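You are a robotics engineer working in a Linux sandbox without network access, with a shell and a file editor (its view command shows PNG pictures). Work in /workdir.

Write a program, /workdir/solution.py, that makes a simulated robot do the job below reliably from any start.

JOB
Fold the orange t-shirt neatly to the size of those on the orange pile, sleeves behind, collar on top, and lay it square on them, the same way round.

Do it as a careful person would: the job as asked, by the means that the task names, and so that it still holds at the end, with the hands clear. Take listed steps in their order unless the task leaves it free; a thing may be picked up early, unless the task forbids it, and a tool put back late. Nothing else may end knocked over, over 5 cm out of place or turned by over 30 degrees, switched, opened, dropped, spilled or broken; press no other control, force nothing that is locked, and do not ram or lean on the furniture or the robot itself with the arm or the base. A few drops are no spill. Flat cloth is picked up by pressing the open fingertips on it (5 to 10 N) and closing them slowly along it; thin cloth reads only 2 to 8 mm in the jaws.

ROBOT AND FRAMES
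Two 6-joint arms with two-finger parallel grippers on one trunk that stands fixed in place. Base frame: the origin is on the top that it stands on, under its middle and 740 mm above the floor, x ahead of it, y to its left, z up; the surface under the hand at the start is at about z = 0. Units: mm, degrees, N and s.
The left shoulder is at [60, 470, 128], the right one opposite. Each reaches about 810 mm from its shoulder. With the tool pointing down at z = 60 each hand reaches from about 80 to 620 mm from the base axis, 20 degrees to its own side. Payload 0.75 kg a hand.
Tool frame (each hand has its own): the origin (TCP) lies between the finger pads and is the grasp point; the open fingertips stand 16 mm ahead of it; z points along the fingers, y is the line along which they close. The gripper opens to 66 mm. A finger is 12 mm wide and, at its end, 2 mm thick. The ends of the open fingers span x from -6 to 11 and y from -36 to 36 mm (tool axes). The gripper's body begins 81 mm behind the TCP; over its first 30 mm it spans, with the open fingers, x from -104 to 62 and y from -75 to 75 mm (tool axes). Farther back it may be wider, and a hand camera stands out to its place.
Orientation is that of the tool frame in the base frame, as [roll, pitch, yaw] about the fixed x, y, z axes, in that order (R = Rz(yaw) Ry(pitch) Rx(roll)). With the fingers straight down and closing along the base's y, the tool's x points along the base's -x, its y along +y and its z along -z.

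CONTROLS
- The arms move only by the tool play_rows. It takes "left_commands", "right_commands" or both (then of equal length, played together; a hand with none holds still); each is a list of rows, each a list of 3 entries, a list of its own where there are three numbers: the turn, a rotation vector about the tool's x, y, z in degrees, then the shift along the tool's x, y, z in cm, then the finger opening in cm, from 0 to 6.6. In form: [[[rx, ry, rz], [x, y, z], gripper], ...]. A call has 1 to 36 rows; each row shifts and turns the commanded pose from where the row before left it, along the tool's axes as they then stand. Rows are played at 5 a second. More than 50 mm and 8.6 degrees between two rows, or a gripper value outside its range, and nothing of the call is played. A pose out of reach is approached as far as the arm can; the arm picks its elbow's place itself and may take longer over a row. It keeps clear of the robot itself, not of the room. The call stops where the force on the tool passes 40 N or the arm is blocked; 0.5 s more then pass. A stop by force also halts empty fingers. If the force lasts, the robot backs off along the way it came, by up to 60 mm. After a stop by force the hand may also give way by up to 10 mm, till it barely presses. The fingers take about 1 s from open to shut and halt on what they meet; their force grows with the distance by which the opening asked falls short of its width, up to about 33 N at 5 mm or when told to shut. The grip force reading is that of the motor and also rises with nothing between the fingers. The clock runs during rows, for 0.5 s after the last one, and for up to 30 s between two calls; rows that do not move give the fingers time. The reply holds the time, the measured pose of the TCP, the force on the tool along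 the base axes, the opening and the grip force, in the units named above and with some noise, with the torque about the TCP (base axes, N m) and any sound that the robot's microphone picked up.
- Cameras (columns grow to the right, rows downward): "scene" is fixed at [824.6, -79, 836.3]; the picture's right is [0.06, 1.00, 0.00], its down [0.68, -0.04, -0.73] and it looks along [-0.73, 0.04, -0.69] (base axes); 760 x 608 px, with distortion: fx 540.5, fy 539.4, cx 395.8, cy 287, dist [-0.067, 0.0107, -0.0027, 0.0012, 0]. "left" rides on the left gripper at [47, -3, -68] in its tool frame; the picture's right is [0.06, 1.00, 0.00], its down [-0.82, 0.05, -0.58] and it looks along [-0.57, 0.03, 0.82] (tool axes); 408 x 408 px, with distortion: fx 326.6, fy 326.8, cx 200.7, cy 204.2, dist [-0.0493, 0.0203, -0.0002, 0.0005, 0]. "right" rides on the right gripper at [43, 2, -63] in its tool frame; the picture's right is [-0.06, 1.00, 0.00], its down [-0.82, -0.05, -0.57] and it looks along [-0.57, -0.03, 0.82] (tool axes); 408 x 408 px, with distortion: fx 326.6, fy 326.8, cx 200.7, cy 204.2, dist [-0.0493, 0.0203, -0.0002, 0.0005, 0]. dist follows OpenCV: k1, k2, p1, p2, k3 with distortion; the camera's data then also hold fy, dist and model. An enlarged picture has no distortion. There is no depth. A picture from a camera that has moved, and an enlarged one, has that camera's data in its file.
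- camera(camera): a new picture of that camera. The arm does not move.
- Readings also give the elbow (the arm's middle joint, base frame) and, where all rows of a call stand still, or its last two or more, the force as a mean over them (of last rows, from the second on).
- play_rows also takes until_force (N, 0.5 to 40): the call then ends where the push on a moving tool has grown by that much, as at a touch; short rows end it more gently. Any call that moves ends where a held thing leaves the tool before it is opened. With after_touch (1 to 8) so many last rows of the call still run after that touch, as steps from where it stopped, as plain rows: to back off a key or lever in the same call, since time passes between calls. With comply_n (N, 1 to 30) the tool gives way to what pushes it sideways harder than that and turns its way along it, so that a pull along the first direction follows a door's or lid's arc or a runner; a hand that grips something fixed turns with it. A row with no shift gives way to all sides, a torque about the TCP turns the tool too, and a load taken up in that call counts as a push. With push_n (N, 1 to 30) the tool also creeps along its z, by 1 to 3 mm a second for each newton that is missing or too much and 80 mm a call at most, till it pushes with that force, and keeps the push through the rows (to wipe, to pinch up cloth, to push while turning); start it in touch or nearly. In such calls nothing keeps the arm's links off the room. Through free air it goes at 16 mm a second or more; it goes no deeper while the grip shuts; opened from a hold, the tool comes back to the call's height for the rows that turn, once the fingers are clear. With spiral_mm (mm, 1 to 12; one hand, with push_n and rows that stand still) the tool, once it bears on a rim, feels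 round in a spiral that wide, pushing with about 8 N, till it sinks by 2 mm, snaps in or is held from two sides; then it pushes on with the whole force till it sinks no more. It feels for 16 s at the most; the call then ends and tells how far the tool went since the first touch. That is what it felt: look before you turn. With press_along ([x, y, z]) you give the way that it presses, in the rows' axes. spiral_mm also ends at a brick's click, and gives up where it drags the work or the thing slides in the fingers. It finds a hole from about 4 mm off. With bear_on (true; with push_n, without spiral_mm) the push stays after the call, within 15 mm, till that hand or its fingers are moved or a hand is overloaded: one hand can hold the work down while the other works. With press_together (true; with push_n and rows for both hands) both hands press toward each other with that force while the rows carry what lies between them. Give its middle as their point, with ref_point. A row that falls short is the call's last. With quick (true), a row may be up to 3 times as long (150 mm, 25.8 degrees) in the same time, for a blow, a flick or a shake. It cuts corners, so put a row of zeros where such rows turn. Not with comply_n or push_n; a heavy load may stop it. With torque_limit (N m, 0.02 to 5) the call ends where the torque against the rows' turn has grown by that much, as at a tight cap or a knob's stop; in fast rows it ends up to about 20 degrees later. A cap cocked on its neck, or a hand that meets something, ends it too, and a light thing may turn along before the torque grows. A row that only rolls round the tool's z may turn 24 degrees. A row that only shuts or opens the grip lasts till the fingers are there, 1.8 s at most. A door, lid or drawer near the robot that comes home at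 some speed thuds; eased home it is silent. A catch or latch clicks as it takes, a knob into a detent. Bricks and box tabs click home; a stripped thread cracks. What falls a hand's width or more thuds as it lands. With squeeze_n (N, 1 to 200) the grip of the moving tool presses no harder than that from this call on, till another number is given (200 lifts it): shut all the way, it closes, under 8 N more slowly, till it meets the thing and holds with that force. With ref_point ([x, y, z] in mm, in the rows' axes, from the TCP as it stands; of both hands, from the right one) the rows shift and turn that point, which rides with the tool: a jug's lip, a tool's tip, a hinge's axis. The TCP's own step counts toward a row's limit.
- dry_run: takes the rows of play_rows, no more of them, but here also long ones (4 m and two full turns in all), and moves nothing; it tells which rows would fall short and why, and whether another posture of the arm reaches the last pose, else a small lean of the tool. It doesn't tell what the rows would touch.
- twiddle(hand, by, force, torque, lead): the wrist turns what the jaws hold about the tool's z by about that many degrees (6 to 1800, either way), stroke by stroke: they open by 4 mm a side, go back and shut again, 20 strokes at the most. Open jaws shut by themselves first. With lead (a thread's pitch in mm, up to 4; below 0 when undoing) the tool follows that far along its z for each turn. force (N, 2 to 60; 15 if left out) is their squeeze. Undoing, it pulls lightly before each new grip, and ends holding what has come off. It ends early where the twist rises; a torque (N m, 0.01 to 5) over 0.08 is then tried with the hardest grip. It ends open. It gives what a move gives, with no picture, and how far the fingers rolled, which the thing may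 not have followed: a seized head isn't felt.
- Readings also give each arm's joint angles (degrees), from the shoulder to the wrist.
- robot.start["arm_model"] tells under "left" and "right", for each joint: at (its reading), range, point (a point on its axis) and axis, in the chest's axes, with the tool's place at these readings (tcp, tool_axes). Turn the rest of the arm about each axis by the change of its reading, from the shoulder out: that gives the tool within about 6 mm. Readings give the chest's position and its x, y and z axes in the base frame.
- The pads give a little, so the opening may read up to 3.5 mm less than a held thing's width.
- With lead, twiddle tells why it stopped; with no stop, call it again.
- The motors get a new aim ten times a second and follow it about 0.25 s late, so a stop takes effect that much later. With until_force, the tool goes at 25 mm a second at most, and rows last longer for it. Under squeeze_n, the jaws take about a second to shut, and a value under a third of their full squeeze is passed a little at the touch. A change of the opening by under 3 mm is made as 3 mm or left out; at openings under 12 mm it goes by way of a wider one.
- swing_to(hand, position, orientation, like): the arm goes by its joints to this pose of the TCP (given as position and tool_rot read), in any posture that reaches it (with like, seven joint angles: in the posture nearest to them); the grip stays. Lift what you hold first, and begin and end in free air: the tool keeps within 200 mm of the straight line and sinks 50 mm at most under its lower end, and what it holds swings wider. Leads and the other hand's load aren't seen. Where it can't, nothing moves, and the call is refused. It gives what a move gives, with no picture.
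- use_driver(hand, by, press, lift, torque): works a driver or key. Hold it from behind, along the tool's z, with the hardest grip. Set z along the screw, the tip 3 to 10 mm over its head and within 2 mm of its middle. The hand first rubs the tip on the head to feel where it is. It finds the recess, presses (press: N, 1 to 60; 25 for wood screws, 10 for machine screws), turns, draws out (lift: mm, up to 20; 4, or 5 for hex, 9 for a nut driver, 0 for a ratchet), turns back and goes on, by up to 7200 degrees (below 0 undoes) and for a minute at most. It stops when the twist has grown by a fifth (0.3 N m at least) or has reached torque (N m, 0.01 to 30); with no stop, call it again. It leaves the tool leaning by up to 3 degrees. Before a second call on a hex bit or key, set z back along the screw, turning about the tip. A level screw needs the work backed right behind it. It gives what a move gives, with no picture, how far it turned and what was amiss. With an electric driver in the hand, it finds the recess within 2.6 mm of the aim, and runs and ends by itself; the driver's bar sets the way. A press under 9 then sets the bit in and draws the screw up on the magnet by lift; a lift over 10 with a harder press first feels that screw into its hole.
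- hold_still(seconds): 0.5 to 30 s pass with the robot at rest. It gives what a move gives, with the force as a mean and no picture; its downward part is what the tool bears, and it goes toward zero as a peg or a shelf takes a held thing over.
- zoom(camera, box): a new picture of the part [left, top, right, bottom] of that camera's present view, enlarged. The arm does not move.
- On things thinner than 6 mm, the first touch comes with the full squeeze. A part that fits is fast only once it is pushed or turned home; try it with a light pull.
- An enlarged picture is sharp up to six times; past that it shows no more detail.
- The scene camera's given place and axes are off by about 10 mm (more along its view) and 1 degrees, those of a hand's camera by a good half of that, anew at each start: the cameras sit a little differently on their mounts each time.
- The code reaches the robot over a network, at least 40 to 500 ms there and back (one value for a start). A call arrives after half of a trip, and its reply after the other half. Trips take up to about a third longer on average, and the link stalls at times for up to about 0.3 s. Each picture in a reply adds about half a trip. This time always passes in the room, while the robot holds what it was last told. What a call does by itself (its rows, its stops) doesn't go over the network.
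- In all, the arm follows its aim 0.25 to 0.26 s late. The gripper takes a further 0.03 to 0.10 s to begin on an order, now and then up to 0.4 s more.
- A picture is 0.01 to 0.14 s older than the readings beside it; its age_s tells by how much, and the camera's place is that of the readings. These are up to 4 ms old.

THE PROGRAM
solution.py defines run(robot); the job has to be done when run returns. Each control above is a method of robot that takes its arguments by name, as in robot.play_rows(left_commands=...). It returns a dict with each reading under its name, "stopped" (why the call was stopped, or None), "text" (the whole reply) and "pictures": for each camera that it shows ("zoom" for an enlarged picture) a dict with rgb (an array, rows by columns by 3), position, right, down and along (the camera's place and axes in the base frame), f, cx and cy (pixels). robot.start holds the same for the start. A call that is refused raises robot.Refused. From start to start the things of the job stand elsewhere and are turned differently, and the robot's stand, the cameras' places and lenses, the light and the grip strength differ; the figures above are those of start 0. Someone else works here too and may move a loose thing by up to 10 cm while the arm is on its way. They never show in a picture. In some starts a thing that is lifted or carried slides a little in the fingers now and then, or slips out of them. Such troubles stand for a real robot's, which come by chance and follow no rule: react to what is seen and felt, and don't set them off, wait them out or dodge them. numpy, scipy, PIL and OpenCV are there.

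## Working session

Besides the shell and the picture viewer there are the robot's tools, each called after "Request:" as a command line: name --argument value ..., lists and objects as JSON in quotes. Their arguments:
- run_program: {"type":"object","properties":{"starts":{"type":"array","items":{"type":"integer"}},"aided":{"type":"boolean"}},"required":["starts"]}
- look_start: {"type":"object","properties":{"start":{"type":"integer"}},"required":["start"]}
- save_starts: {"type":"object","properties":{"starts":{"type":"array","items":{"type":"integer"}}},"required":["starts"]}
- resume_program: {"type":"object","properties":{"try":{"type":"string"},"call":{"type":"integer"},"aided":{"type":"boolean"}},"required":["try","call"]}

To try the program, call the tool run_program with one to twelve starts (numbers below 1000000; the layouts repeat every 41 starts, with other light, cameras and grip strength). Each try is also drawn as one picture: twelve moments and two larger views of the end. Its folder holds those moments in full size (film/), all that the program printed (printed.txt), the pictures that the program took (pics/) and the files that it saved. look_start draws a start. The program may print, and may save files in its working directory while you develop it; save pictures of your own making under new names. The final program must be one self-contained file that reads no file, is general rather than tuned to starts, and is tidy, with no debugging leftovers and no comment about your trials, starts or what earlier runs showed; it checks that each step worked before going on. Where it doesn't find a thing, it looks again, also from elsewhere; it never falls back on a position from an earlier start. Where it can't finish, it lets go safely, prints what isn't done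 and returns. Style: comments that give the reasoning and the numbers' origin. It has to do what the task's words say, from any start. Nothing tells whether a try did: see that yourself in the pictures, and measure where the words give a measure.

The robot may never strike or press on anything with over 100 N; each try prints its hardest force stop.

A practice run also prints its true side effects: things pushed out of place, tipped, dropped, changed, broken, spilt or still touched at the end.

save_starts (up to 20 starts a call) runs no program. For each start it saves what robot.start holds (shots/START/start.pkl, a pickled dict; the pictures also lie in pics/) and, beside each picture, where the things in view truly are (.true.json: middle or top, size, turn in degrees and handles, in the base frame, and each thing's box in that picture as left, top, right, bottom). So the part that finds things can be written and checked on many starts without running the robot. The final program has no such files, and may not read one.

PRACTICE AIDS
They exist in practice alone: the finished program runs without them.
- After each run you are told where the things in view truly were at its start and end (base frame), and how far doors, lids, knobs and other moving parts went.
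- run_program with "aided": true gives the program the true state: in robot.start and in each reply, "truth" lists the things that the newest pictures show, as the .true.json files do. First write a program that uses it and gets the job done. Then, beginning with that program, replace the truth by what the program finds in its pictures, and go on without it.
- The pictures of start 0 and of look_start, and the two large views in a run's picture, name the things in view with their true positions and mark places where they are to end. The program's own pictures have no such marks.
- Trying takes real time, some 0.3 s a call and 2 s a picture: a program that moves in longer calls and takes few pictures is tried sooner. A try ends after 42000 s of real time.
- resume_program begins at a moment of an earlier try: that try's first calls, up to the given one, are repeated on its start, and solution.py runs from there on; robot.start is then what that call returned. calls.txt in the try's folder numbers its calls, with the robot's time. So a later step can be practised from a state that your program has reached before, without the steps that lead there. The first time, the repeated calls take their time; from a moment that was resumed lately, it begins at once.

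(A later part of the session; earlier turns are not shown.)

```bash
cd /workdir/dev; cat c.py y.py p.py s.py
```

```text
# ---------------------------------------------------------------------------
# Calibration: the joint readings are off by some degrees, the cameras sit loosely on their mounts
# ---------------------------------------------------------------------------

CAMERAS = HANDS + ('scene',)
# How large the errors are likely to be: joint offsets and turn on the mount in degrees,
# shift on the mount in mm (most along the view).
ERROR_SIZES = {'left': np.array([1.5, 0.5, 0.5, 3, 1.5, 2.5, 0.4, 0.4, 0.4, 3, 3, 8]),
               'scene': np.array([0, 0, 0, 0, 0, 0, 0.7, 0.7, 0.7, 6, 6, 14])}
ERROR_SIZES['right'] = ERROR_SIZES['left']
FEATURE_Z, FEATURE_CELL = 35.0, 0.8  # about the height of the heap and the pile


def cloth_features(view, centre):
    """Spots of the cloth's mottle and creases round centre: rough place, ray (camera axes), look."""
    points = lifted(plane_grid((-170, 170), (-170, 170), FEATURE_CELL) + centre, FEATURE_Z)
    # Seen as from above, the same spot looks alike from any side.
    image = view.sample(view.rgb, points)
    cloth = cv2.morphologyEx(is_orange(image).astype(np.uint8), cv2.MORPH_CLOSE, np.ones((41, 41)))
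    cloth &= cv2.erode(view.sample(view.unhidden(), points), np.ones((21, 21)))
    if cloth.sum() < 5000:
        return None
    grey = cv2.cvtColor(image, cv2.COLOR_RGB2GRAY)
    sift = cv2.SIFT_create(contrastThreshold=0.008)
    spots = list({spot.pt: spot for spot in sift.detect(grey, cloth) if spot.size > 3.5}.values())
    if len(spots) < 8:
        return None
    for spot in spots:
        spot.angle = 0
    spots, looks = sift.compute(grey, spots)
    places = lifted(points[0, 0, :2] + FEATURE_CELL * np.array([spot.pt[::-1] for spot in spots]), FEATURE_Z)
    return places, unit(places - view.position) @ view.axes, np.sqrt(looks / looks.sum(1, keepdims=True))


def matched_rays(views, centres):
    """Pairs of rays to the same spot: the two views' numbers and the two rays."""
    pairs = []
    for centre in centres:
        features = [(i, found) for i, view in enumerate(views) if (found := cloth_features(view, centre))]
        for n, (i, (places_i, rays_i, looks_i)) in enumerate(features):
            for j, (places_j, rays_j, looks_j) in features[:n]:
                unlike = 2 - 2 * looks_i @ looks_j.T
                unlike[distance(places_i[:, None], places_j) > 80] = 9
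                best, ranked = unlike.argmin(1), np.sort(unlike, 1)
                sure = np.nonzero((ranked[:, 0] < np.minimum(0.55 * ranked[:, 1], 0.25))
                                  & (unlike.argmin(0)[best] == np.arange(len(best))))[0]
                if len(sure) >= 6:
                    pairs += [(i, j, rays_i[k], rays_j[best[k]]) for k in sure[::1 + len(sure) // 50]]
    return [np.array(column) for column in zip(*pairs)]


def ray_gaps(poses, first, second, rays_first, rays_second):
    """By how many mm each pair of rays misses, and where it comes closest."""
    positions, axes = (np.array(part) for part in zip(*poses))
    a = np.einsum('nij,nj->ni', axes[first], rays_first)
    b = np.einsum('nij,nj->ni', axes[second], rays_second)
    across, base = np.cross(a, b), positions[second] - positions[first]
    sine = np.linalg.norm(across, axis=1) + 1e-6
    along = (np.cross(base, b) * across).sum(1) / sine**2
    return (base * across).sum(1) / sine, positions[first] + along[:, None] * a


def fit_errors(views, pairs):
    """The cameras' errors that make the rays meet, and the gaps that remain."""
    def unpack(sizes):
        return {camera: ERROR_SIZES[camera] * part for camera, part in zip(CAMERAS, sizes.reshape(3, 12))}

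    def gaps(sizes):
        errors = unpack(sizes)
        return ray_gaps([view.corrected(errors[view.camera]) for view in views], *pairs)[0]

    def misfit(sizes, tolerance):
        # False matches must not pull, so large gaps count less and less.
        gap = gaps(sizes) / tolerance
        return np.r_[0.5 * tolerance * np.sign(gap) * np.sqrt(np.log1p(gap**2)), sizes]

    sizes = np.zeros(36)
    for tolerance in (10, 3, 1):
        sizes = least_squares(misfit, sizes, args=(tolerance,), max_nfev=12).x
    return unpack(sizes), np.abs(gaps(sizes))


# ---------------------------------------------------------------------------
# Looking
# ---------------------------------------------------------------------------

class Outlooks:
    """Many postures in which a hand's camera looks down at the table."""

    def __init__(self, hand, arms, picture):
        tcp, axes = arms.read_pose(hand)
        view = View(picture, hand, {})
        mount, mount_axes = (view.position - tcp) @ axes, axes.T @ view.axes
        x, y, z, bearing, slant, roll = np.random.default_rng(0).uniform(
            (40, -200, 270, 0, 0, 0), (680, 480, 600, 360, 42, 360), (24000, 6)).T
        places = np.c_[x, SIDE[hand] * y, z]
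        camera_axes = turn(2, bearing) @ turn(1, 180 - slant) @ turn(2, roll)
        tool = camera_axes @ mount_axes.T
        q = inverse(hand, places - tool @ mount, tool)
        good = np.nonzero((q[:, 2] > 34) & (q[:, 4] > 22) & (np.abs(q[:, 3]) < 85) & (np.abs(q[:, 5]) < 150))[0]
        good = good[allowed(hand, q[good]) & (fingertip(hand, q[good])[:, 2] > 180)]
        self.joints, self.places, self.axes = q[good], places[good], camera_axes[good]

    def quality(self, points):
        """How well each posture shows each point: 0 where hidden, up to 1 from straight above."""
        rays = points - self.places[:, None]
        x, y, depth = np.moveaxis(rays @ self.axes, -1, 0)
        x, y = x / np.maximum(depth, 1), y / np.maximum(depth, 1)
        # The picture spans 0.62 focal lengths to each side; the rest is left for the pose's errors.
        shown = (np.maximum(np.abs(x), np.abs(y)) < 0.56) & ~behind_fingers(1.15 * x, y + 0.04)
        return shown * (-unit(rays)[..., 2])**2


class Eyes:
    def __init__(self, robot, arms):
        self.robot, self.arms = robot, arms
        self.errors = {camera: np.zeros(12) for camera in CAMERAS}
        self.outlooks = {hand: Outlooks(hand, arms, robot.start['pictures'][hand]) for hand in HANDS}

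    def take(self, camera):
        readings = {hand: self.arms.read_joints(hand) for hand in HANDS}
        return View(self.robot.camera(camera=camera)['pictures'][camera], camera, readings).correct(self.errors)

    def take_from(self, hand, q):
        """A picture from this posture, or None if the arm cannot get there."""
        if self.arms.route(hand, q) is None:
            self.arms.go_park(other(hand))
        if not self.arms.travel(hand, q):
            return None
        # The picture is up to 0.14 s older than the camera's place, so the arm has to be at rest.
        self.arms.play([({hand: q}, None, ROW_MM)])
        return self.take(hand)

    def ranked_outlooks(self, points):
        """(score, hand, posture), best first; a short way there counts a little."""
        points = points[::1 + len(points) // 120]
        found = []
        for hand in sorted(set(HANDS) - self.arms.holding):
            outlooks = self.outlooks[hand]
            shown = outlooks.quality(points).mean(1)
            scores = shown * (1 - np.abs(outlooks.joints - self.arms.aim(hand)).max(1) / 1500)
            found += [(scores[i], hand, outlooks.joints[i]) for i in np.argsort(-scores)[:6] if shown[i] > 0]
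        return sorted(found, key=lambda entry: -entry[0])

    def view_of(self, points):
        """A new picture that shows as much of these points as one picture can, or None."""
        for _, hand, q in self.ranked_outlooks(points):
            if view := self.take_from(hand, q):
                return view
        return None

    def fill(self, table, wanted, most):
        """Adds views to the map until the cells that wanted(table) asks for are seen well."""
        for _ in range(most):
            missing = grown(wanted(table) & ~table.well_seen, -4)
            if area(missing) < 200:
                break
            view = self.view_of(lifted(GRID[missing], table.z))
            if view is None:
                break
            table.add(view)
            if area(missing & table.well_seen) < 0.1 * area(missing):
                break
        return table

    def varied_views(self, hand, centres, count, seed):
        """Views of the cloth from postures as unlike each other as can be, which tells the errors apart."""
        outlooks = self.outlooks[hand]
        ring = np.array([70 * toward(angle) for angle in range(0, 360, 45)])
        shown = [(outlooks.quality(lifted(centre + ring, FEATURE_Z)) > 0.45).all(1)
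                 & (distance(outlooks.places, lifted(centre, FEATURE_Z)) < 520) for centre in centres]
        candidates = outlooks.joints[np.any(shown, 0)]
        if not len(candidates):
            return []
        scaled = candidates / (candidates.std(0) + 5)
        chosen = [seed % len(candidates)]
        while len(chosen) < count:
            chosen.append(int(np.argmax(distance(scaled[:, None], scaled[chosen]).min(1))))
        views = []
        while chosen:
            nearest = min(chosen, key=lambda i: np.abs(candidates[i] - self.arms.aim(hand)).max())
            chosen.remove(nearest)
            views.append(self.take_from(hand, candidates[nearest]))
        self.arms.go_park(hand)
        return [view for view in views if view]


def other(hand):
    return HANDS[hand == 'left']


# ---------------------------------------------------------------------------
# The pile
# ---------------------------------------------------------------------------

SMALLEST_GARMENT = 12000.0  # mm^2 of table that even a tight heap covers


def pieces(mask, neck=0):
    """The mask's garments, largest first, holes filled and parted where thinner than twice neck."""
    mask = ndimage.binary_fill_holes(mask)
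    cores, count = ndimage.label(grown(mask, -neck) if neck else mask)
    nearest = ndimage.distance_transform_edt(cores == 0, return_distances=False, return_indices=True)
    owner = cores[tuple(nearest)] * mask
    found = []
    for number in np.nonzero(np.bincount(owner.ravel())[1:] * CELL**2 > SMALLEST_GARMENT)[0] + 1:
        found.append(largest(owner == number))
    return sorted(found, key=area, reverse=True)


def middle_of(mask):
    return GRID[mask].mean(0).astype(float)


def largest(mask):
    parts, _ = ndimage.label(mask)
    return parts == 1 + np.argmax(np.bincount(parts.ravel(), minlength=2)[1:])


def print_marks(table, mask):
    """The light and the dark part of the print on a garment."""
    inner = grown(mask, -6) & table.known & ~table.orange
    red, blue = table.colour[..., 0], table.colour[..., 2]
    cloth_red = np.median(red[mask & table.orange])
    return [largest(grown(grown(inner & part, -2), 2)) for part in (blue > 0.7 * cloth_red, red < 0.7 * cloth_red)]


def print_place(table, mask):
    """The print's middle and its direction, from the light part to the dark one, or None."""
    light, dark = print_marks(table, mask)
    if area(light) < 400 or area(dark) < 100:
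        return None
    return (middle_of(light) + middle_of(dark)) / 2, unit(middle_of(dark) - middle_of(light))


class Stack:
    """A folded shirt or a pile of them: a box with its collar toward up."""

    def __init__(self, centre, up, width, length, top):
        self.centre, self.up, self.width, self.length, self.top = centre, up, width, length, top

    @classmethod
    def around(cls, mask, up, top):
        """The box round a mask, squared to its long sides, which run roughly along up."""
        points = outline(mask)
        for _ in range(2):
            along, across = ((points - middle_of(mask)) @ np.array([up, left_of(up)]).T).T
            middle = np.abs(along) < 0.33 * np.ptp(along)
            slopes = [np.polyfit(along[middle & side], across[middle & side], 1)[0] for side in (across > 0, across < 0)]
            up = unit(up + np.mean(slopes) * left_of(up))
        axes = np.array([up, left_of(up)])
        local = points @ axes.T
        low, high = np.percentile(local, [1, 99], axis=0)
        sides = local[np.abs(local[:, 0] - (low + high)[0] / 2) < 0.38 * (high - low)[0], 1]
        low[1], high[1] = (np.median(sides[beyond]) for beyond in (sides < sides.mean(), sides > sides.mean()))
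        return cls((low + high) / 2 @ axes, up, (high - low)[1], (high - low)[0], top)

    def point(self, local):
        return self.centre + local @ np.array([self.up, left_of(self.up)])

    def local(self, points):
        return (points - self.centre) @ np.array([self.up, left_of(self.up)]).T

    def corners(self, margin=0.0):
        reach = np.array([self.up * (self.length / 2 + margin), left_of(self.up) * (self.width / 2 + margin)])
        return self.centre + np.array([[1, 1], [1, -1], [-1, -1], [-1, 1]]) @ reach

    def box(self, margin):
        return np.vstack([lifted(self.corners(margin), z) for z in (0.0, self.top)])


def hull_of(points):
    return polygon_mask(cv2.convexHull(np.float32(points))[:, 0])


def squareness(mask):
    return area(mask) / np.prod(cv2.minAreaRect(outline(mask).astype(np.float32))[1])


def printed_stack(table, mask):
    """The folded shirt that mask shows, or None. The print's dark part lies nearer to the collar."""
    found = print_place(table, mask)
    return Stack.around(mask, found[1], table.z) if found and squareness(mask) > 0.8 else None


def find_pile(table, within=True):
    """The pile and the other garments on a map."""
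    garments = sorted(pieces(table.orange & within, neck=35), key=squareness, reverse=True)
    for number, mask in enumerate(garments):
        if pile := printed_stack(table, mask):
            return pile, garments[:number] + garments[number + 1:]
    return None, garments


# ---------------------------------------------------------------------------
# How the shirt lies
# ---------------------------------------------------------------------------

# Half of the flat shirt's outline, measured on a map: x from the hem to the collar, y across.
HEM, ARMPIT, CUFF_LOW, CUFF_TOP, SHOULDER_SEAM, NECK_SIDE, NECK = HALF_OUTLINE = np.array(
    [[0, 157], [252, 159], [248, 200], [332, 246], [390, 140], [432, 53], [418, 0]], float)
PATTERN = np.vstack([HALF_OUTLINE, HALF_OUTLINE[-2::-1] * (1, -1)])
PATTERN_DISTANCE = signed_distance(polygon_mask(PATTERN))
PATTERN_MIDDLE = middle_of(PATTERN_DISTANCE < 0)


def mirrored(point, side):
    return point * np.array([1, side])


class Lie:
    """The pattern on the table; what would lie beyond a straight fold is turned over it."""

    def __init__(self, x, y, angle, fold_angle=0.0, fold_at=5000.0):
        self.origin, self.angle = np.array([x, y]), angle
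        self.up = toward(angle)
        self.axes = np.array([self.up, left_of(self.up)])
        self.normal, self.fold_at = toward(fold_angle), fold_at
        self.match = 0.0

    def on_pattern(self, points):
        return (points - self.origin) @ self.axes.T + PATTERN_MIDDLE

    def unfolded(self, pattern_points):
        return (pattern_points - PATTERN_MIDDLE) @ self.axes + self.origin

    def beyond(self, points):
        return (points - self.origin) @ self.normal - self.fold_at

    def turned_over(self, points):
        return points - 2 * self.beyond(points)[..., None] * self.normal

    def on_table(self, pattern_points):
        points = self.unfolded(pattern_points)
        return np.where(self.beyond(points)[..., None] > 0, self.turned_over(points), points)

    def layer_distances(self, points):
        return [map_value(PATTERN_DISTANCE, self.on_pattern(at)) for at in (points, self.turned_over(points))]

    def outline_distance(self, points):
        return np.maximum(np.minimum(*self.layer_distances(points)), self.beyond(points))

    def is_free(self, pattern_point):
        """Whether this corner has no other layer over or under it, or lies at the fold's end."""
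        point = self.on_table(pattern_point[None])
        return max(self.layer_distances(point))[0] > 12 or abs(self.beyond(point)[0]) < 35


def fit_lie(mask, guesses):
    """The Lie that matches the mask best, refined from each of the guesses of its numbers."""
    near = grown(mask, 70)[::4, ::4]
    points, seen = GRID[::4, ::4][near].astype(float), signed_distance(mask)[::4, ::4][near]
    lies = []
    for numbers in guesses:
        for band in (25, 8):
            numbers = least_squares(lambda n: np.tanh(Lie(*n).outline_distance(points) / band) - np.tanh(seen / band),
                                    numbers, x_scale='jac', max_nfev=12, diff_step=None).x
        lie = Lie(*numbers)
        covered = lie.outline_distance(points) < 0
        lie.match = (covered & (seen < 0)).sum() / (covered | (seen < 0)).sum()
        lies.append(lie)
    return max(lies, key=lambda lie: lie.match)


def flat_lie(mask):
    return fit_lie(mask, [[*middle_of(mask), angle] for angle in range(0, 360, 45)])


class Folds:
    """The shapes of the pattern folded once in every way, to compare a mask with."""

    def __init__(self):
        # Points behind a fold that runs along the y axis, with the shape's middle at y = 0.
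        self.points = plane_grid((-495, 0), (-330, 331), 10).reshape(-1, 2).astype(float)
        self.numbers, shapes = [], []
        for angle in range(0, 360, 6):
            reach = ((PATTERN - PATTERN_MIDDLE) @ toward(-angle)).max()
            for depth in np.arange(0, reach + 12, 12):
                covered = Lie(-depth, 0, angle, 0, depth).outline_distance(self.points) < 0
                shift = -self.points[covered, 1].mean()
                self.numbers.append((depth, shift, angle))
                shapes.append(Lie(-depth, shift, angle, 0, depth).outline_distance(self.points) < 0)
        self.shapes = np.array(shapes, np.float32)

    def lie(self, mask):
        """A fold shows as a long edge of the mask's hull."""
        hull = cv2.approxPolyDP(cv2.convexHull(outline(mask).astype(np.float32)), 14, True)[:, 0].astype(float)
        edges = sorted(zip(hull, np.roll(hull, -1, 0)), key=lambda edge: -distance(*edge))[:4]
        middle, guesses = middle_of(mask), []
        for a, b in edges:
            normal = left_of(unit(b - a))
            normal *= np.sign((a - middle) @ normal)
            axes = np.array([normal, left_of(normal)])
            foot = middle + normal * np.percentile((outline(mask) - middle) @ normal, 90)
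            seen = (map_value(mask, foot + self.points @ axes) > 0.5).astype(np.float32)
            common = self.shapes @ seen
            matches = common / (self.shapes.sum(1) + seen.sum() - common)
            for n in np.argsort(-matches)[:2]:
                depth, shift, angle = self.numbers[n]
                guesses.append((matches[n], [*(foot + np.array([-depth, shift]) @ axes),
                                             angle + heading(normal), heading(normal), depth]))
        return fit_lie(mask, [numbers for _, numbers in sorted(guesses, key=lambda guess: -guess[0])[:4]])
```

```bash
cd /workdir/dev; cat a.py g.py f.py
```

```text
# ---------------------------------------------------------------------------
# Taking hold of cloth and carrying it
# ---------------------------------------------------------------------------

HOVER_Z = 85.0     # fingertips clear a heap
AIM_Z = 28.0       # here the lag of the soft joints is read and made up for
PRESS_Z = -3.0     # the cloth is met at 3 mm and the arm gives about 1 mm a newton: 5 to 10 N
PRESS_SLIDE = 5.0  # under that push the soft joints let the fingertips slide this far outward
EMPTY = 1.0        # shut jaws read 0, and 2 to 8 mm with cloth


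def solve_path(hand, way, skew, flips, held):
    """(strain, flip, postures) that take hold at the way's first row and go through the others, or None.
    The jaws are alike both ways round; flip -1 is the way round opposite to the rows' heading."""
    best = None
    for flip in flips:
        path, strains = [], []
        for *point, yaw, lean, tilt in [[*way[0, :2], way[0, 2] + HOVER_Z, *way[0, 3:]], *way]:
            wish = (yaw + skew + 90 * (1 - flip), flip * lean, flip * tilt)
            q = posture(hand, np.array(point), wish[0], len(path) < 2 and not held, *wish[1:])
            if q is None or (path and np.abs(q - path[-1]).max() > 110):
                break
            path.append(q)
            strains.append(1 - forward(hand, q)[3][:, 2] @ tool_axes(*wish)[:, 2])
        else:
            path = np.array(path)
            strain = 3 * strains[1] + strains[-1] + np.mean(strains) + np.abs(path[:, 5]).max() / 1500
            passed = np.vstack([between(a, b, 4) for a, b in zip(path, path[1:])])
            if allowed(hand, passed, leeway=5).all() and (best is None or strain < best[0]):
                best = (strain, flip, path)
    return best


class Carry:
    """One grip with one or both hands, and the way that the fingertips go from there."""

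    def __init__(self, ways, opening=44.0, pace=ROW_MM, skews=(0, 25, -25), flips=(1, -1), held=False):
        """ways: for each hand rows of x, y, z, the heading of the ridge in its jaws, lean and tilt.
        skews: by how much the ridge may be turned where the arm could not reach otherwise.
        held: the hand has the cloth already, so its fingertips need not meet the table level."""
        self.ways = {hand: np.pad(way, ((0, 0), (0, 6 - way.shape[1]))) for hand, way in ways.items()}
        self.opening, self.pace = opening, pace
        self.footprint, self.by_hem = None, False  # where the cloth will lie; whether the hem's corners are held
        self.paths, self.flips, self.strain = {}, {}, 0.0
        for hand, way in self.ways.items():
            best = (np.inf, None, None)
            for skew in skews:
                if best[0] > 0.6 and (solved := solve_path(hand, way, skew, flips, held)):
                    best = min(best, (solved[0] + abs(skew) / 100, *solved[1:]), key=lambda entry: entry[0])
            strain, self.flips[hand], self.paths[hand] = best
            self.strain += strain
            if not self.possible:
                return
        if len(ways) == 2 and not apart(self.paths['left'], self.paths['right']).all():
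            self.strain = np.inf

    @property
    def possible(self):
        return np.isfinite(self.strain)


def easiest(carries):
    return min((carry for carry in carries if carry and carry.possible), key=lambda carry: carry.strain, default=None)


def first_possible(costs, build, tries=40):
    """The cheapest candidate that the arms can carry out."""
    for number in np.argsort(costs)[:tries]:
        if np.isfinite(costs[number]) and (carry := build(number)) and carry.possible:
            carry.strain += costs[number] / 30
            return carry
    return None


def pinch_strain(hand, points, yaws):
    """For many points at once: by how much the hand must lean to pinch there; inf where it cannot."""
    leans = np.arange(-45.0, 46, 15)
    strain = np.full(len(points), np.inf)
    for flip in (0, 180):
        axes = tool_axes(np.asarray(yaws, float)[..., None] + flip, leans)
        q = inverse(hand, lifted(points, 0.0)[:, None] - axes @ FINGERTIP, axes)
        good = allowed(hand, q) & (q[..., 2] > 36)
        strain = np.minimum(strain, np.where(good, 3 - 3 * np.cos(np.radians(leans)), np.inf).min(1))
    return strain


def shifted(hand, q, shift):
    """The posture with the hand shifted, but not turned."""
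    _, _, tcp, axes = forward(hand, q)
    return inverse(hand, tcp + shift, axes)


def smooth(corners, spacing=70.0):
    """Rows along a polyline, no more than spacing mm and 45 degrees of heading apart."""
    corners = np.array(corners, float)
    rows = [corners[0]]
    for a, b in zip(corners, corners[1:]):
        count = max(1, distance(a[:3], b[:3]) / spacing, np.abs(a - b)[3:4].sum() / 45)
        rows += list(between(a, b, int(np.ceil(count))))
    return np.array(rows)


def hover(arms, carry):
    hands = list(carry.paths)
    for hand in HANDS:
        if hand not in hands:
            arms.go_park(hand)
    for order in (hands, hands[::-1]):
        if all(arms.travel(hand, carry.paths[hand][0], carry.opening) for hand in order):
            return
        for hand in HANDS:
            arms.go_park(hand)
    raise Blocked('no way to the cloth')


def shut(arms, postures):
    arms.play([(postures, 0.0, ROW_MM)])
    arms.holding = set(postures)
    if min(arms.width(hand) for hand in postures) < EMPTY:
        raise Blocked('the fingers caught no cloth')


def pinch(arms, carry):
    hover(arms, carry)
    down = {hand: path[1] for hand, path in carry.paths.items()}
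    over = {hand: shifted(hand, q, [0, 0, AIM_Z]) for hand, q in down.items()}
    arms.play([(over, None, 30)])
    pressed = {}
    for hand, q in down.items():
        lag = np.clip(fingertip(hand, over[hand]) - arms.tip(hand), -10, 10)
        inward = unit(SHOULDER[hand][:2] - arms.tip(hand)[:2])
        pressed[hand] = shifted(hand, q, lag + [*PRESS_SLIDE * inward, PRESS_Z])
    arms.play([(pressed, None, 14)])
    shut(arms, pressed)
    log('pinched', [(h, arms.tip(h), fingertip(h, down[h]), arms.width(h)) for h in down])  #D


def follow(arms, carry, first=2, last=None):
    count = len(next(iter(carry.paths.values())))
    steps = [({hand: path[i] for hand, path in carry.paths.items()}, None, carry.pace)
             for i in range(first, count if last is None else last)]
    if steps:
        arms.play(steps)
    if min(arms.width(hand) for hand in carry.paths) < EMPTY:
        raise Blocked('the cloth slipped out')


def let_go(arms, hands, opening=24.0):
    """Opens a little, so as not to shove the cloth, and backs away along the fingers and upward."""
    here = {hand: arms.aim(hand) for hand in hands}
    above = {}
    for hand in hands:
        back = unit([0, 0, 1] - forward(hand, here[hand])[3][:, 2])
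        raised = [shifted(hand, here[hand], rise * way) for rise in (80, 55, 30) for way in (back, np.eye(3)[2])]
        above[hand] = next((q for q in raised if allowed(hand, q)), here[hand])
    arms.holding = set()
    arms.play([(here, opening, ROW_MM)])
    arms.play([(above, None, 25)])


def release(arms, hands, opening):
    """Lets go; cloth that a stopped move has left hanging is lowered first."""
    for hand in sorted(arms.holding):
        tip, lowered = arms.tip(hand), None
        if tip[2] > 130 and arms.width(hand) > EMPTY:
            lowered = posture(hand, np.r_[tip[:2], 100.0], heading(-forward(hand, arms.aim(hand))[3][:, 0]))
        if lowered is not None and len(arms.route(hand, lowered, floor=60.0) or ()) == 1:
            with suppress(Blocked):
                arms.play([({hand: lowered}, None, 30)])
    with suppress(Blocked):
        let_go(arms, hands, opening)


# ---------------------------------------------------------------------------
# Where there is room
# ---------------------------------------------------------------------------

class Room:
    """The free part of the table."""

    def __init__(self, pile, far_edge):
        x, y = GRID[..., 0], GRID[..., 1]
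        FREE_Y[:] = np.percentile(np.r_[FREE_Y, pile.corners(margin=10)[:, 1]], [0, 100])
        self.pile = pile
        self.to_pile = signed_distance(polygon_mask(pile.corners()))
        self.to_robot = np.minimum(np.hypot(x, y) - POLE_FOOT_RADIUS,
                                   np.hypot(x - SHOULDER['left'][0], np.abs(y) - SHOULDER['left'][1]) - ARM_FOOT_RADIUS)
        self.to_things = np.minimum(self.to_pile - 8, self.to_robot)
        self.to_edge = np.minimum.reduce([far_edge - x, x + 70, y - FREE_Y[0], FREE_Y[1] - y])
        self.clearance = np.minimum(self.to_things, self.to_edge)

    def crowding(self, points, margin=25.0):
        """How much points (..., n, 2) lack of their margin to anything."""
        return (np.maximum(margin - map_value(self.clearance, points), 0)**2).mean(-1)**0.5


def placings(step=30.0, angle_step=15.0):
    """A grid of places and headings on the table: the places, the headings and their unit vectors."""
    x, y, angle = (part.ravel() for part in np.meshgrid(
        np.arange(30.0, 620, step), np.arange(-420.0, 421, step), np.arange(0.0, 360, angle_step)))
    return np.c_[x, y], angle, toward(angle).T


def placed(shape, places, directions):
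    """A shape (n, 2) at each of the places, its x along each of the directions."""
    return places[:, None] + shape[:, :1] * directions[:, None] + shape[:, 1:] * left_of(directions.T).T[:, None]


def stretch(hand, points, easy=570.0):
    """How far points lie beyond where the hand reaches with its fingers about down."""
    far = distance(points, SHOULDER[hand][:2])
    return np.maximum(far - easy, 0) + np.maximum(230 - far, 0)


# ---------------------------------------------------------------------------
# Spreading the shirt
# ---------------------------------------------------------------------------

HANG_Z = 535.0   # the shirt's longest line, from a hem corner to the far sleeve, hangs free
LAY_Z = 12.0
HEM_GRIP = np.array([17.0, 140.0])  # where on the pattern a hem corner is pinched
CUFF_GRIP = np.array([322.0, 225.0])
PRINT = np.array([268.0, 0.0])
HEM_DROP = 420.0                    # from there to the collar


def nearest_alike(yaw, wanted):
    """The jaws are alike both ways round: yaw or its opposite, whichever is nearer to wanted."""
    return wanted + wrap(2 * (yaw - wanted)) / 2


def tip_near(mask, point, size=40.0):
    """Where to pinch the cloth's tip at point, and the heading in which the tip points."""
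    cells = GRID[mask].astype(float)
    grip = cells[distance(cells, point) < size].mean(0)
    return grip, heading(grip - cells[distance(cells, point) < 2 * size].mean(0))


def corner_near(mask, point, outward):
    """The mask's point near this one that stands out most in the given direction."""
    points = outline(mask)
    away = distance(points, point)
    points = points[away < away.min() + 45]
    return points[np.argmax(points @ outward)]


def farthest_pair(mask):
    points = outline(mask)[::3]
    spans = distance(points[:, None], points)
    return points[list(np.unravel_index(spans.argmax(), spans.shape))]


def plan_line(room, grip, yaw, surface=0.0):
    """One hand hangs the shirt up by grip and lays it down in a line, so that its lowest corner trails."""
    places, angles, directions = placings()
    line = placed(np.array([[x, y] for x in np.linspace(-260, 290, 10) for y in (-70, 0, 70)]), places, directions)
    tails, ends = places - 260 * directions, places + 260 * directions
    shared = 2 * room.crowding(line) + 0.02 * distance(tails, grip) + 0.5 * np.maximum(np.abs(ends[:, 1]) - 430, 0)
    options = []
    for hand in HANDS:
        turned = yaw + np.array([0.0, 30, -30, 60, -60, 90])
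        strains = pinch_strain(hand, np.tile(grip, (6, 1)), turned) + np.abs(turned - yaw) / 100
        if np.isinf(strains.min()):
            continue
        # The run-up may come in at an angle, where the arm would not reach straight behind the line.
        bends = np.array([0.0, -35, 35, -70, 70])
        run_ups = tails - 150 * np.moveaxis(toward(angles + bends[:, None]), 0, -1)
        reaches = distance(run_ups, SHOULDER[hand][:2])
        run_up_costs = (0.05 * np.abs(bends)[:, None] + 0.3 * np.maximum(reaches - 620, 0) + 1000 * (reaches > 670)
                        + 0.2 * np.maximum(70 - map_value(room.to_things, run_ups), 0)
                        + 0.6 * np.maximum(150 - distance(run_ups, 0), 0))
        starts = run_ups[run_up_costs.argmin(0), np.arange(len(angles))]
        costs = (shared + run_up_costs.min(0) + 0.3 * stretch(hand, ends)
                 + 0.3 * stretch(other(hand), tails + 70 * directions))

        def build(n):
            # Up high the arm reaches farthest with the hand in line with it.
            first, top, last = (heading(point - SHOULDER[hand][:2]) for point in (grip, starts[n], ends[n]))
            first, last = nearest_alike(turned[strains.argmin()], first), nearest_alike(angles[n], last)
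            carry = Carry({hand: smooth([
                [*grip, surface, first], [*grip, surface + 110, first], [*(grip + starts[n]) / 2, 400, top],
                [*starts[n], HANG_Z, top], [*tails[n], HANG_Z - 40, top],
                [*(tails[n] + 130 * directions[n]), HANG_Z - 120, top],
                [*(ends[n] - 30 * directions[n]), 45, last], [*ends[n], LAY_Z, last]], 120)}, skews=(0,))
            carry.footprint = line[n]
            return carry
        options.append(first_possible(costs, build))
    return easiest(options)


class Lays:
    """Ways in which both hands lift the shirt by two grips, stretch it and lay it down, trailing."""

    def __init__(self, grips, span, drop, sides=(1, -1)):
        """The cloth hangs down by drop. The hands lead toward the given sides of the line
        from the first grip to the second (1: its left)."""
        self.grips, self.span, self.drop, self.sides = grips, span, drop, sides

    def best(self, costs, ends, angles, run=None, tries=25):
        """The best of the lays that end at ends, leading along angles, after a run of that length."""
        directions = toward(angles).T
        starts = ends - (run or self.drop + 50) * directions
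        options = []
        for first_hand in HANDS:
            # Lines are headings from the right hand to the left one; past 115 degrees off y the arms would cross.
            line_now = 90 + wrap(heading(SIDE[first_hand] * (self.grips[0] - self.grips[1])) - 90)
            for side in self.sides if abs(line_now - 90) < 115 else ():
                lines = 90 + wrap(angles + 90 * side * SIDE[first_hand] - 90)
                halves = self.span / 2 * toward(lines).T
                effort = 0.03 * np.abs(lines - line_now) + 0.05 * np.abs(lines - 90) + sum(
                    0.3 * stretch(hand, at + SIDE[hand] * halves, easy)
                    for hand in HANDS for at, easy in ((starts, 620), (ends, 570)))
                carry = first_possible(np.where(np.abs(lines - 90) < 110, costs + effort, np.inf),
                                       lambda n: self._carry(line_now, lines[n], starts[n], ends[n]), tries)
                if carry:
                    carry.side = side
                    carry.released = [carry.ways[hand][-1, :2] for hand in (first_hand, other(first_hand))]
                    options.append(carry)
        return easiest(options)

    def _carry(self, line_now, line, start, end):
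        middle, apart_now, high = np.mean(self.grips, 0), distance(*self.grips), self.drop + 10
        direction = unit(end - start)
        # A shallow touch-down makes the cloth trail instead of piling up.
        poses = smooth([[*middle, 0, line_now, apart_now], [*middle, 90, line_now, apart_now],
                        [*(middle + start) / 2, 0.75 * high, (line_now + line) / 2, self.span],
                        [*start, high, line, self.span], [*(start + 0.28 * (end - start)), high - 70, line, self.span],
                        [*(end - 30 * direction), 40, line, self.span], [*end, LAY_Z, line, self.span]], 80)
        offsets = poses[:, 4:] / 2 * np.c_[toward(poses[:, 3]).T, np.zeros(len(poses))]
        carry = Carry({hand: np.c_[poses[:, :3] + SIDE[hand] * offsets, poses[:, 3]] for hand in HANDS})
        carry.direction = direction
        carry.footprint = placed(np.array([[x, y * max(200, self.span / 2)] for x in (20, 20 - self.drop)
                                           for y in (-1, 1)]), end[None], direction[None])[0]
        return carry

    def anywhere(self, room):
        places, angles, directions = placings()
        shape = np.array([[x, y] for x in np.linspace(-0.5, 0.5, 7) * self.drop for y in np.linspace(-245, 245, 7)])
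        starts = places - (self.drop / 2 + 70) * directions
        costs = 2 * room.crowding(placed(shape, places, directions)) + 0.5 * np.maximum(110 - distance(starts, 0), 0)
        return self.best(costs, places + (self.drop / 2 - 20) * directions, angles)

    def onto(self, places):
        """The lay by the hem's corners that leaves the shirt at the best of these (cost, Lie)."""
        costs, lies = zip(*places)
        return self.best(np.array(costs), np.array([lie.unfolded(HEM_GRIP * (1, 0)) for lie in lies]),
                         np.array([lie.angle + 180 for lie in lies]))

    def crosswise(self, room):
        """A short lay that leaves the grips along x, so that the hands can change corners."""
        ends, angles, directions = placings(20.0)
        across = np.abs(directions[:, 0]) < 0.3
        ends, angles, directions = ends[across], angles[across], directions[across]
        shape = np.array([[x, y] for x in (20, -80, -180, -280) for y in np.linspace(-160, 160, 5)])
        costs = 2 * room.crowding(placed(shape, ends, directions))
        for hand in HANDS:
            for side in (1, -1):
                corners = ends + side * self.span / 2 * left_of(directions.T).T
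                costs += 10 * np.minimum.reduce([pinch_strain(hand, corners, angles + 90 + skew) for skew in (0, 25, -25)])
        return self.best(costs, ends, angles, run=260.0)


def front_up(lie, print_at):
    """1 if the shirt's front is up before the fold, -1 if its back is, 0 if that cannot be told."""
    spot = lie.on_table(PRINT[None])
    turned = -1 if lie.beyond(lie.unfolded(PRINT)) > 0 else 1
    if abs(lie.beyond(spot)[0]) < 40:
        return 0
    if print_at is not None:
        return turned if distance(print_at, spot[0]) < 70 else 0
    return -turned if max(lie.layer_distances(spot))[0] > 20 else 0


def corner_grip(lie, mask, corner, grip):
    """Where to pinch a corner of the pattern: grip, moved as far as the mask shows the corner to be off."""
    at, inside = lie.on_table(np.array([corner, grip]))
    return corner_near(mask, at, unit(at - inside)) + inside - at


def flaws(lie, mask):
    """By how many mm the shirt's outline departs from the flat pattern's; a tucked sleeve does not count."""
    edge = [[x, y] for x in np.linspace(10, 230, 6) for y in (-HEM[1], HEM[1])] + [[0, y] for y in (-120, -60, 0, 60, 120)]
    edge += [mirrored(point, side) for point in (NECK_SIDE, NECK, (NECK_SIDE + SHOULDER_SEAM) / 2) for side in (1, -1)]
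    return max(map_value(signed_distance(mask), lie.unfolded(np.array(edge))).max(),
               lie.outline_distance(outline(mask)).max() - 15)


# ---------------------------------------------------------------------------
# Folding
# ---------------------------------------------------------------------------

SLEEVE_X, HEM_X = 305.0, 25.0  # where along the pattern the sides are pinched
# The side folds taper toward the hem. That gives the flaps there enough cloth to stay down,
# and makes up for the width that the cross fold squeezes out of them.
HEM_TAPER = 20.0
SIDE_LOOP, CROSS_LOOP = 9.0, 14.0  # cloth that the round of a fold takes up
SHOULDER_Y = 68.0                  # the cross fold's grips hold both the shoulder and the sleeve's flap


def edge_at(mask, start, direction):
    """How far from start the mask ends along direction."""
    steps = np.arange(0.0, 320)
    return steps[map_value(mask, start + steps[:, None] * direction) > 0.5].max(initial=0)


def tracked(lie, mask, open_sides):
    """The pattern's place from the parts of the outline that no fold has changed."""
    points = outline(mask)
    numbers = [*lie.origin, lie.angle]
    for tolerance in (10, 5, 3):
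        x, y = Lie(*numbers).on_pattern(points).T
        use = ((x > 370) & (np.abs(y) < 72)) | ((x < 40) & (np.abs(y) < 50))
        for side in open_sides:
            use |= (x < 225) & (side * y > 0)
        if use.sum() < 30:
            break
        numbers = least_squares(lambda n: Lie(*n).outline_distance(points[use]), numbers,
                                loss='cauchy', f_scale=tolerance, x_scale=(1, 1, 0.3)).x
    return Lie(*numbers)


def fold_way(edge, goal, inward, bite, opening, land, last_tilt):
    """The way that turns the cloth's edge over from edge to goal. The inner finger bites this far
    in from the edge and the outer one stands on the table, so little cloth is gathered."""
    start, end = edge + bite * inward, goal - bite * inward
    free = distance(start, end) / 2 + 5
    # The arc is high, so that the flap hangs and does not shove the shirt. The fingers end
    # pointing back at the fold, as the cloth runs.
    rows = [[*(start - opening / 2 * inward), 0, 0]] + [
        [*(start + part * (end - start)), z, swing * last_tilt]
        for part, z, swing in ((0, 0.35 * free + 8, 0), (0.2, 0.75 * free + 10, 0), (0.5, 0.9 * free + 12, 0.3),
                               (0.8, 0.65 * free + 12, 0.7), (1.04, 0.2 * free + land, 1), (1, land, 1))]
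    return np.array([[x, y, z, heading(inward) - 90, 0, tilt] for x, y, z, tilt in rows])


def plan_side_fold(lie, edge, x, side, cloth, line):
    """Folds the side over along line; cloth is how much of it lies between the shirt's middle and edge."""
    goal = lie.unfolded(np.array([x, side * (2 * line + SIDE_LOOP - cloth)]))
    way = fold_way(edge, goal, -side * left_of(lie.up), 25.0, 36.0, 14.0, -50.0)
    return easiest(Carry({hand: way}, opening=36.0, pace=22.0) for hand in HANDS)


def cross_fold_x(length):
    """Where on the pattern to fold across, for the collar's half to come out this long."""
    return NECK_SIDE[0] - length - CROSS_LOOP


def plan_cross_fold(lie, edges, length):
    """Both hands turn the shoulders at edges over onto the hem."""
    fold = cross_fold_x(length)
    ways = []
    for edge, opposite in zip(edges, edges[::-1]):
        x, y = lie.on_pattern(edge)
        way = fold_way(edge, lie.unfolded(np.array([2 * fold + CROSS_LOOP - x, y])), -lie.up, 38.0, 44.0, 22.0, -40.0)
        # The hands are wider than the grips are apart, so their fingers lean toward each other.
        way[:, 4] = np.sign(toward(way[0, 3]) @ (opposite - edge))
        ways.append(way)
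    for lean in (30, 40, 50):
        leaning = [way * [1, 1, 1, 1, lean, 1] for way in ways]
        if carry := easiest(Carry(dict(zip(hands, leaning)), pace=30.0) for hands in (HANDS, HANDS[::-1])):
            return carry
    return None


def side_lines(pile):
    """(x, half width) of the side folds on the pattern."""
    return (HEM_X, pile.width / 2 + 4 - HEM_TAPER), (SLEEVE_X, pile.width / 2 + 4)


def folded_at(lie, pile):
    """Where the folded shirt will lie."""
    middle = cross_fold_x(pile.length) - pile.length / 2
    return Stack(lie.unfolded(np.array([middle, 0.0])), -lie.up, pile.width, pile.length, 0.0)
```

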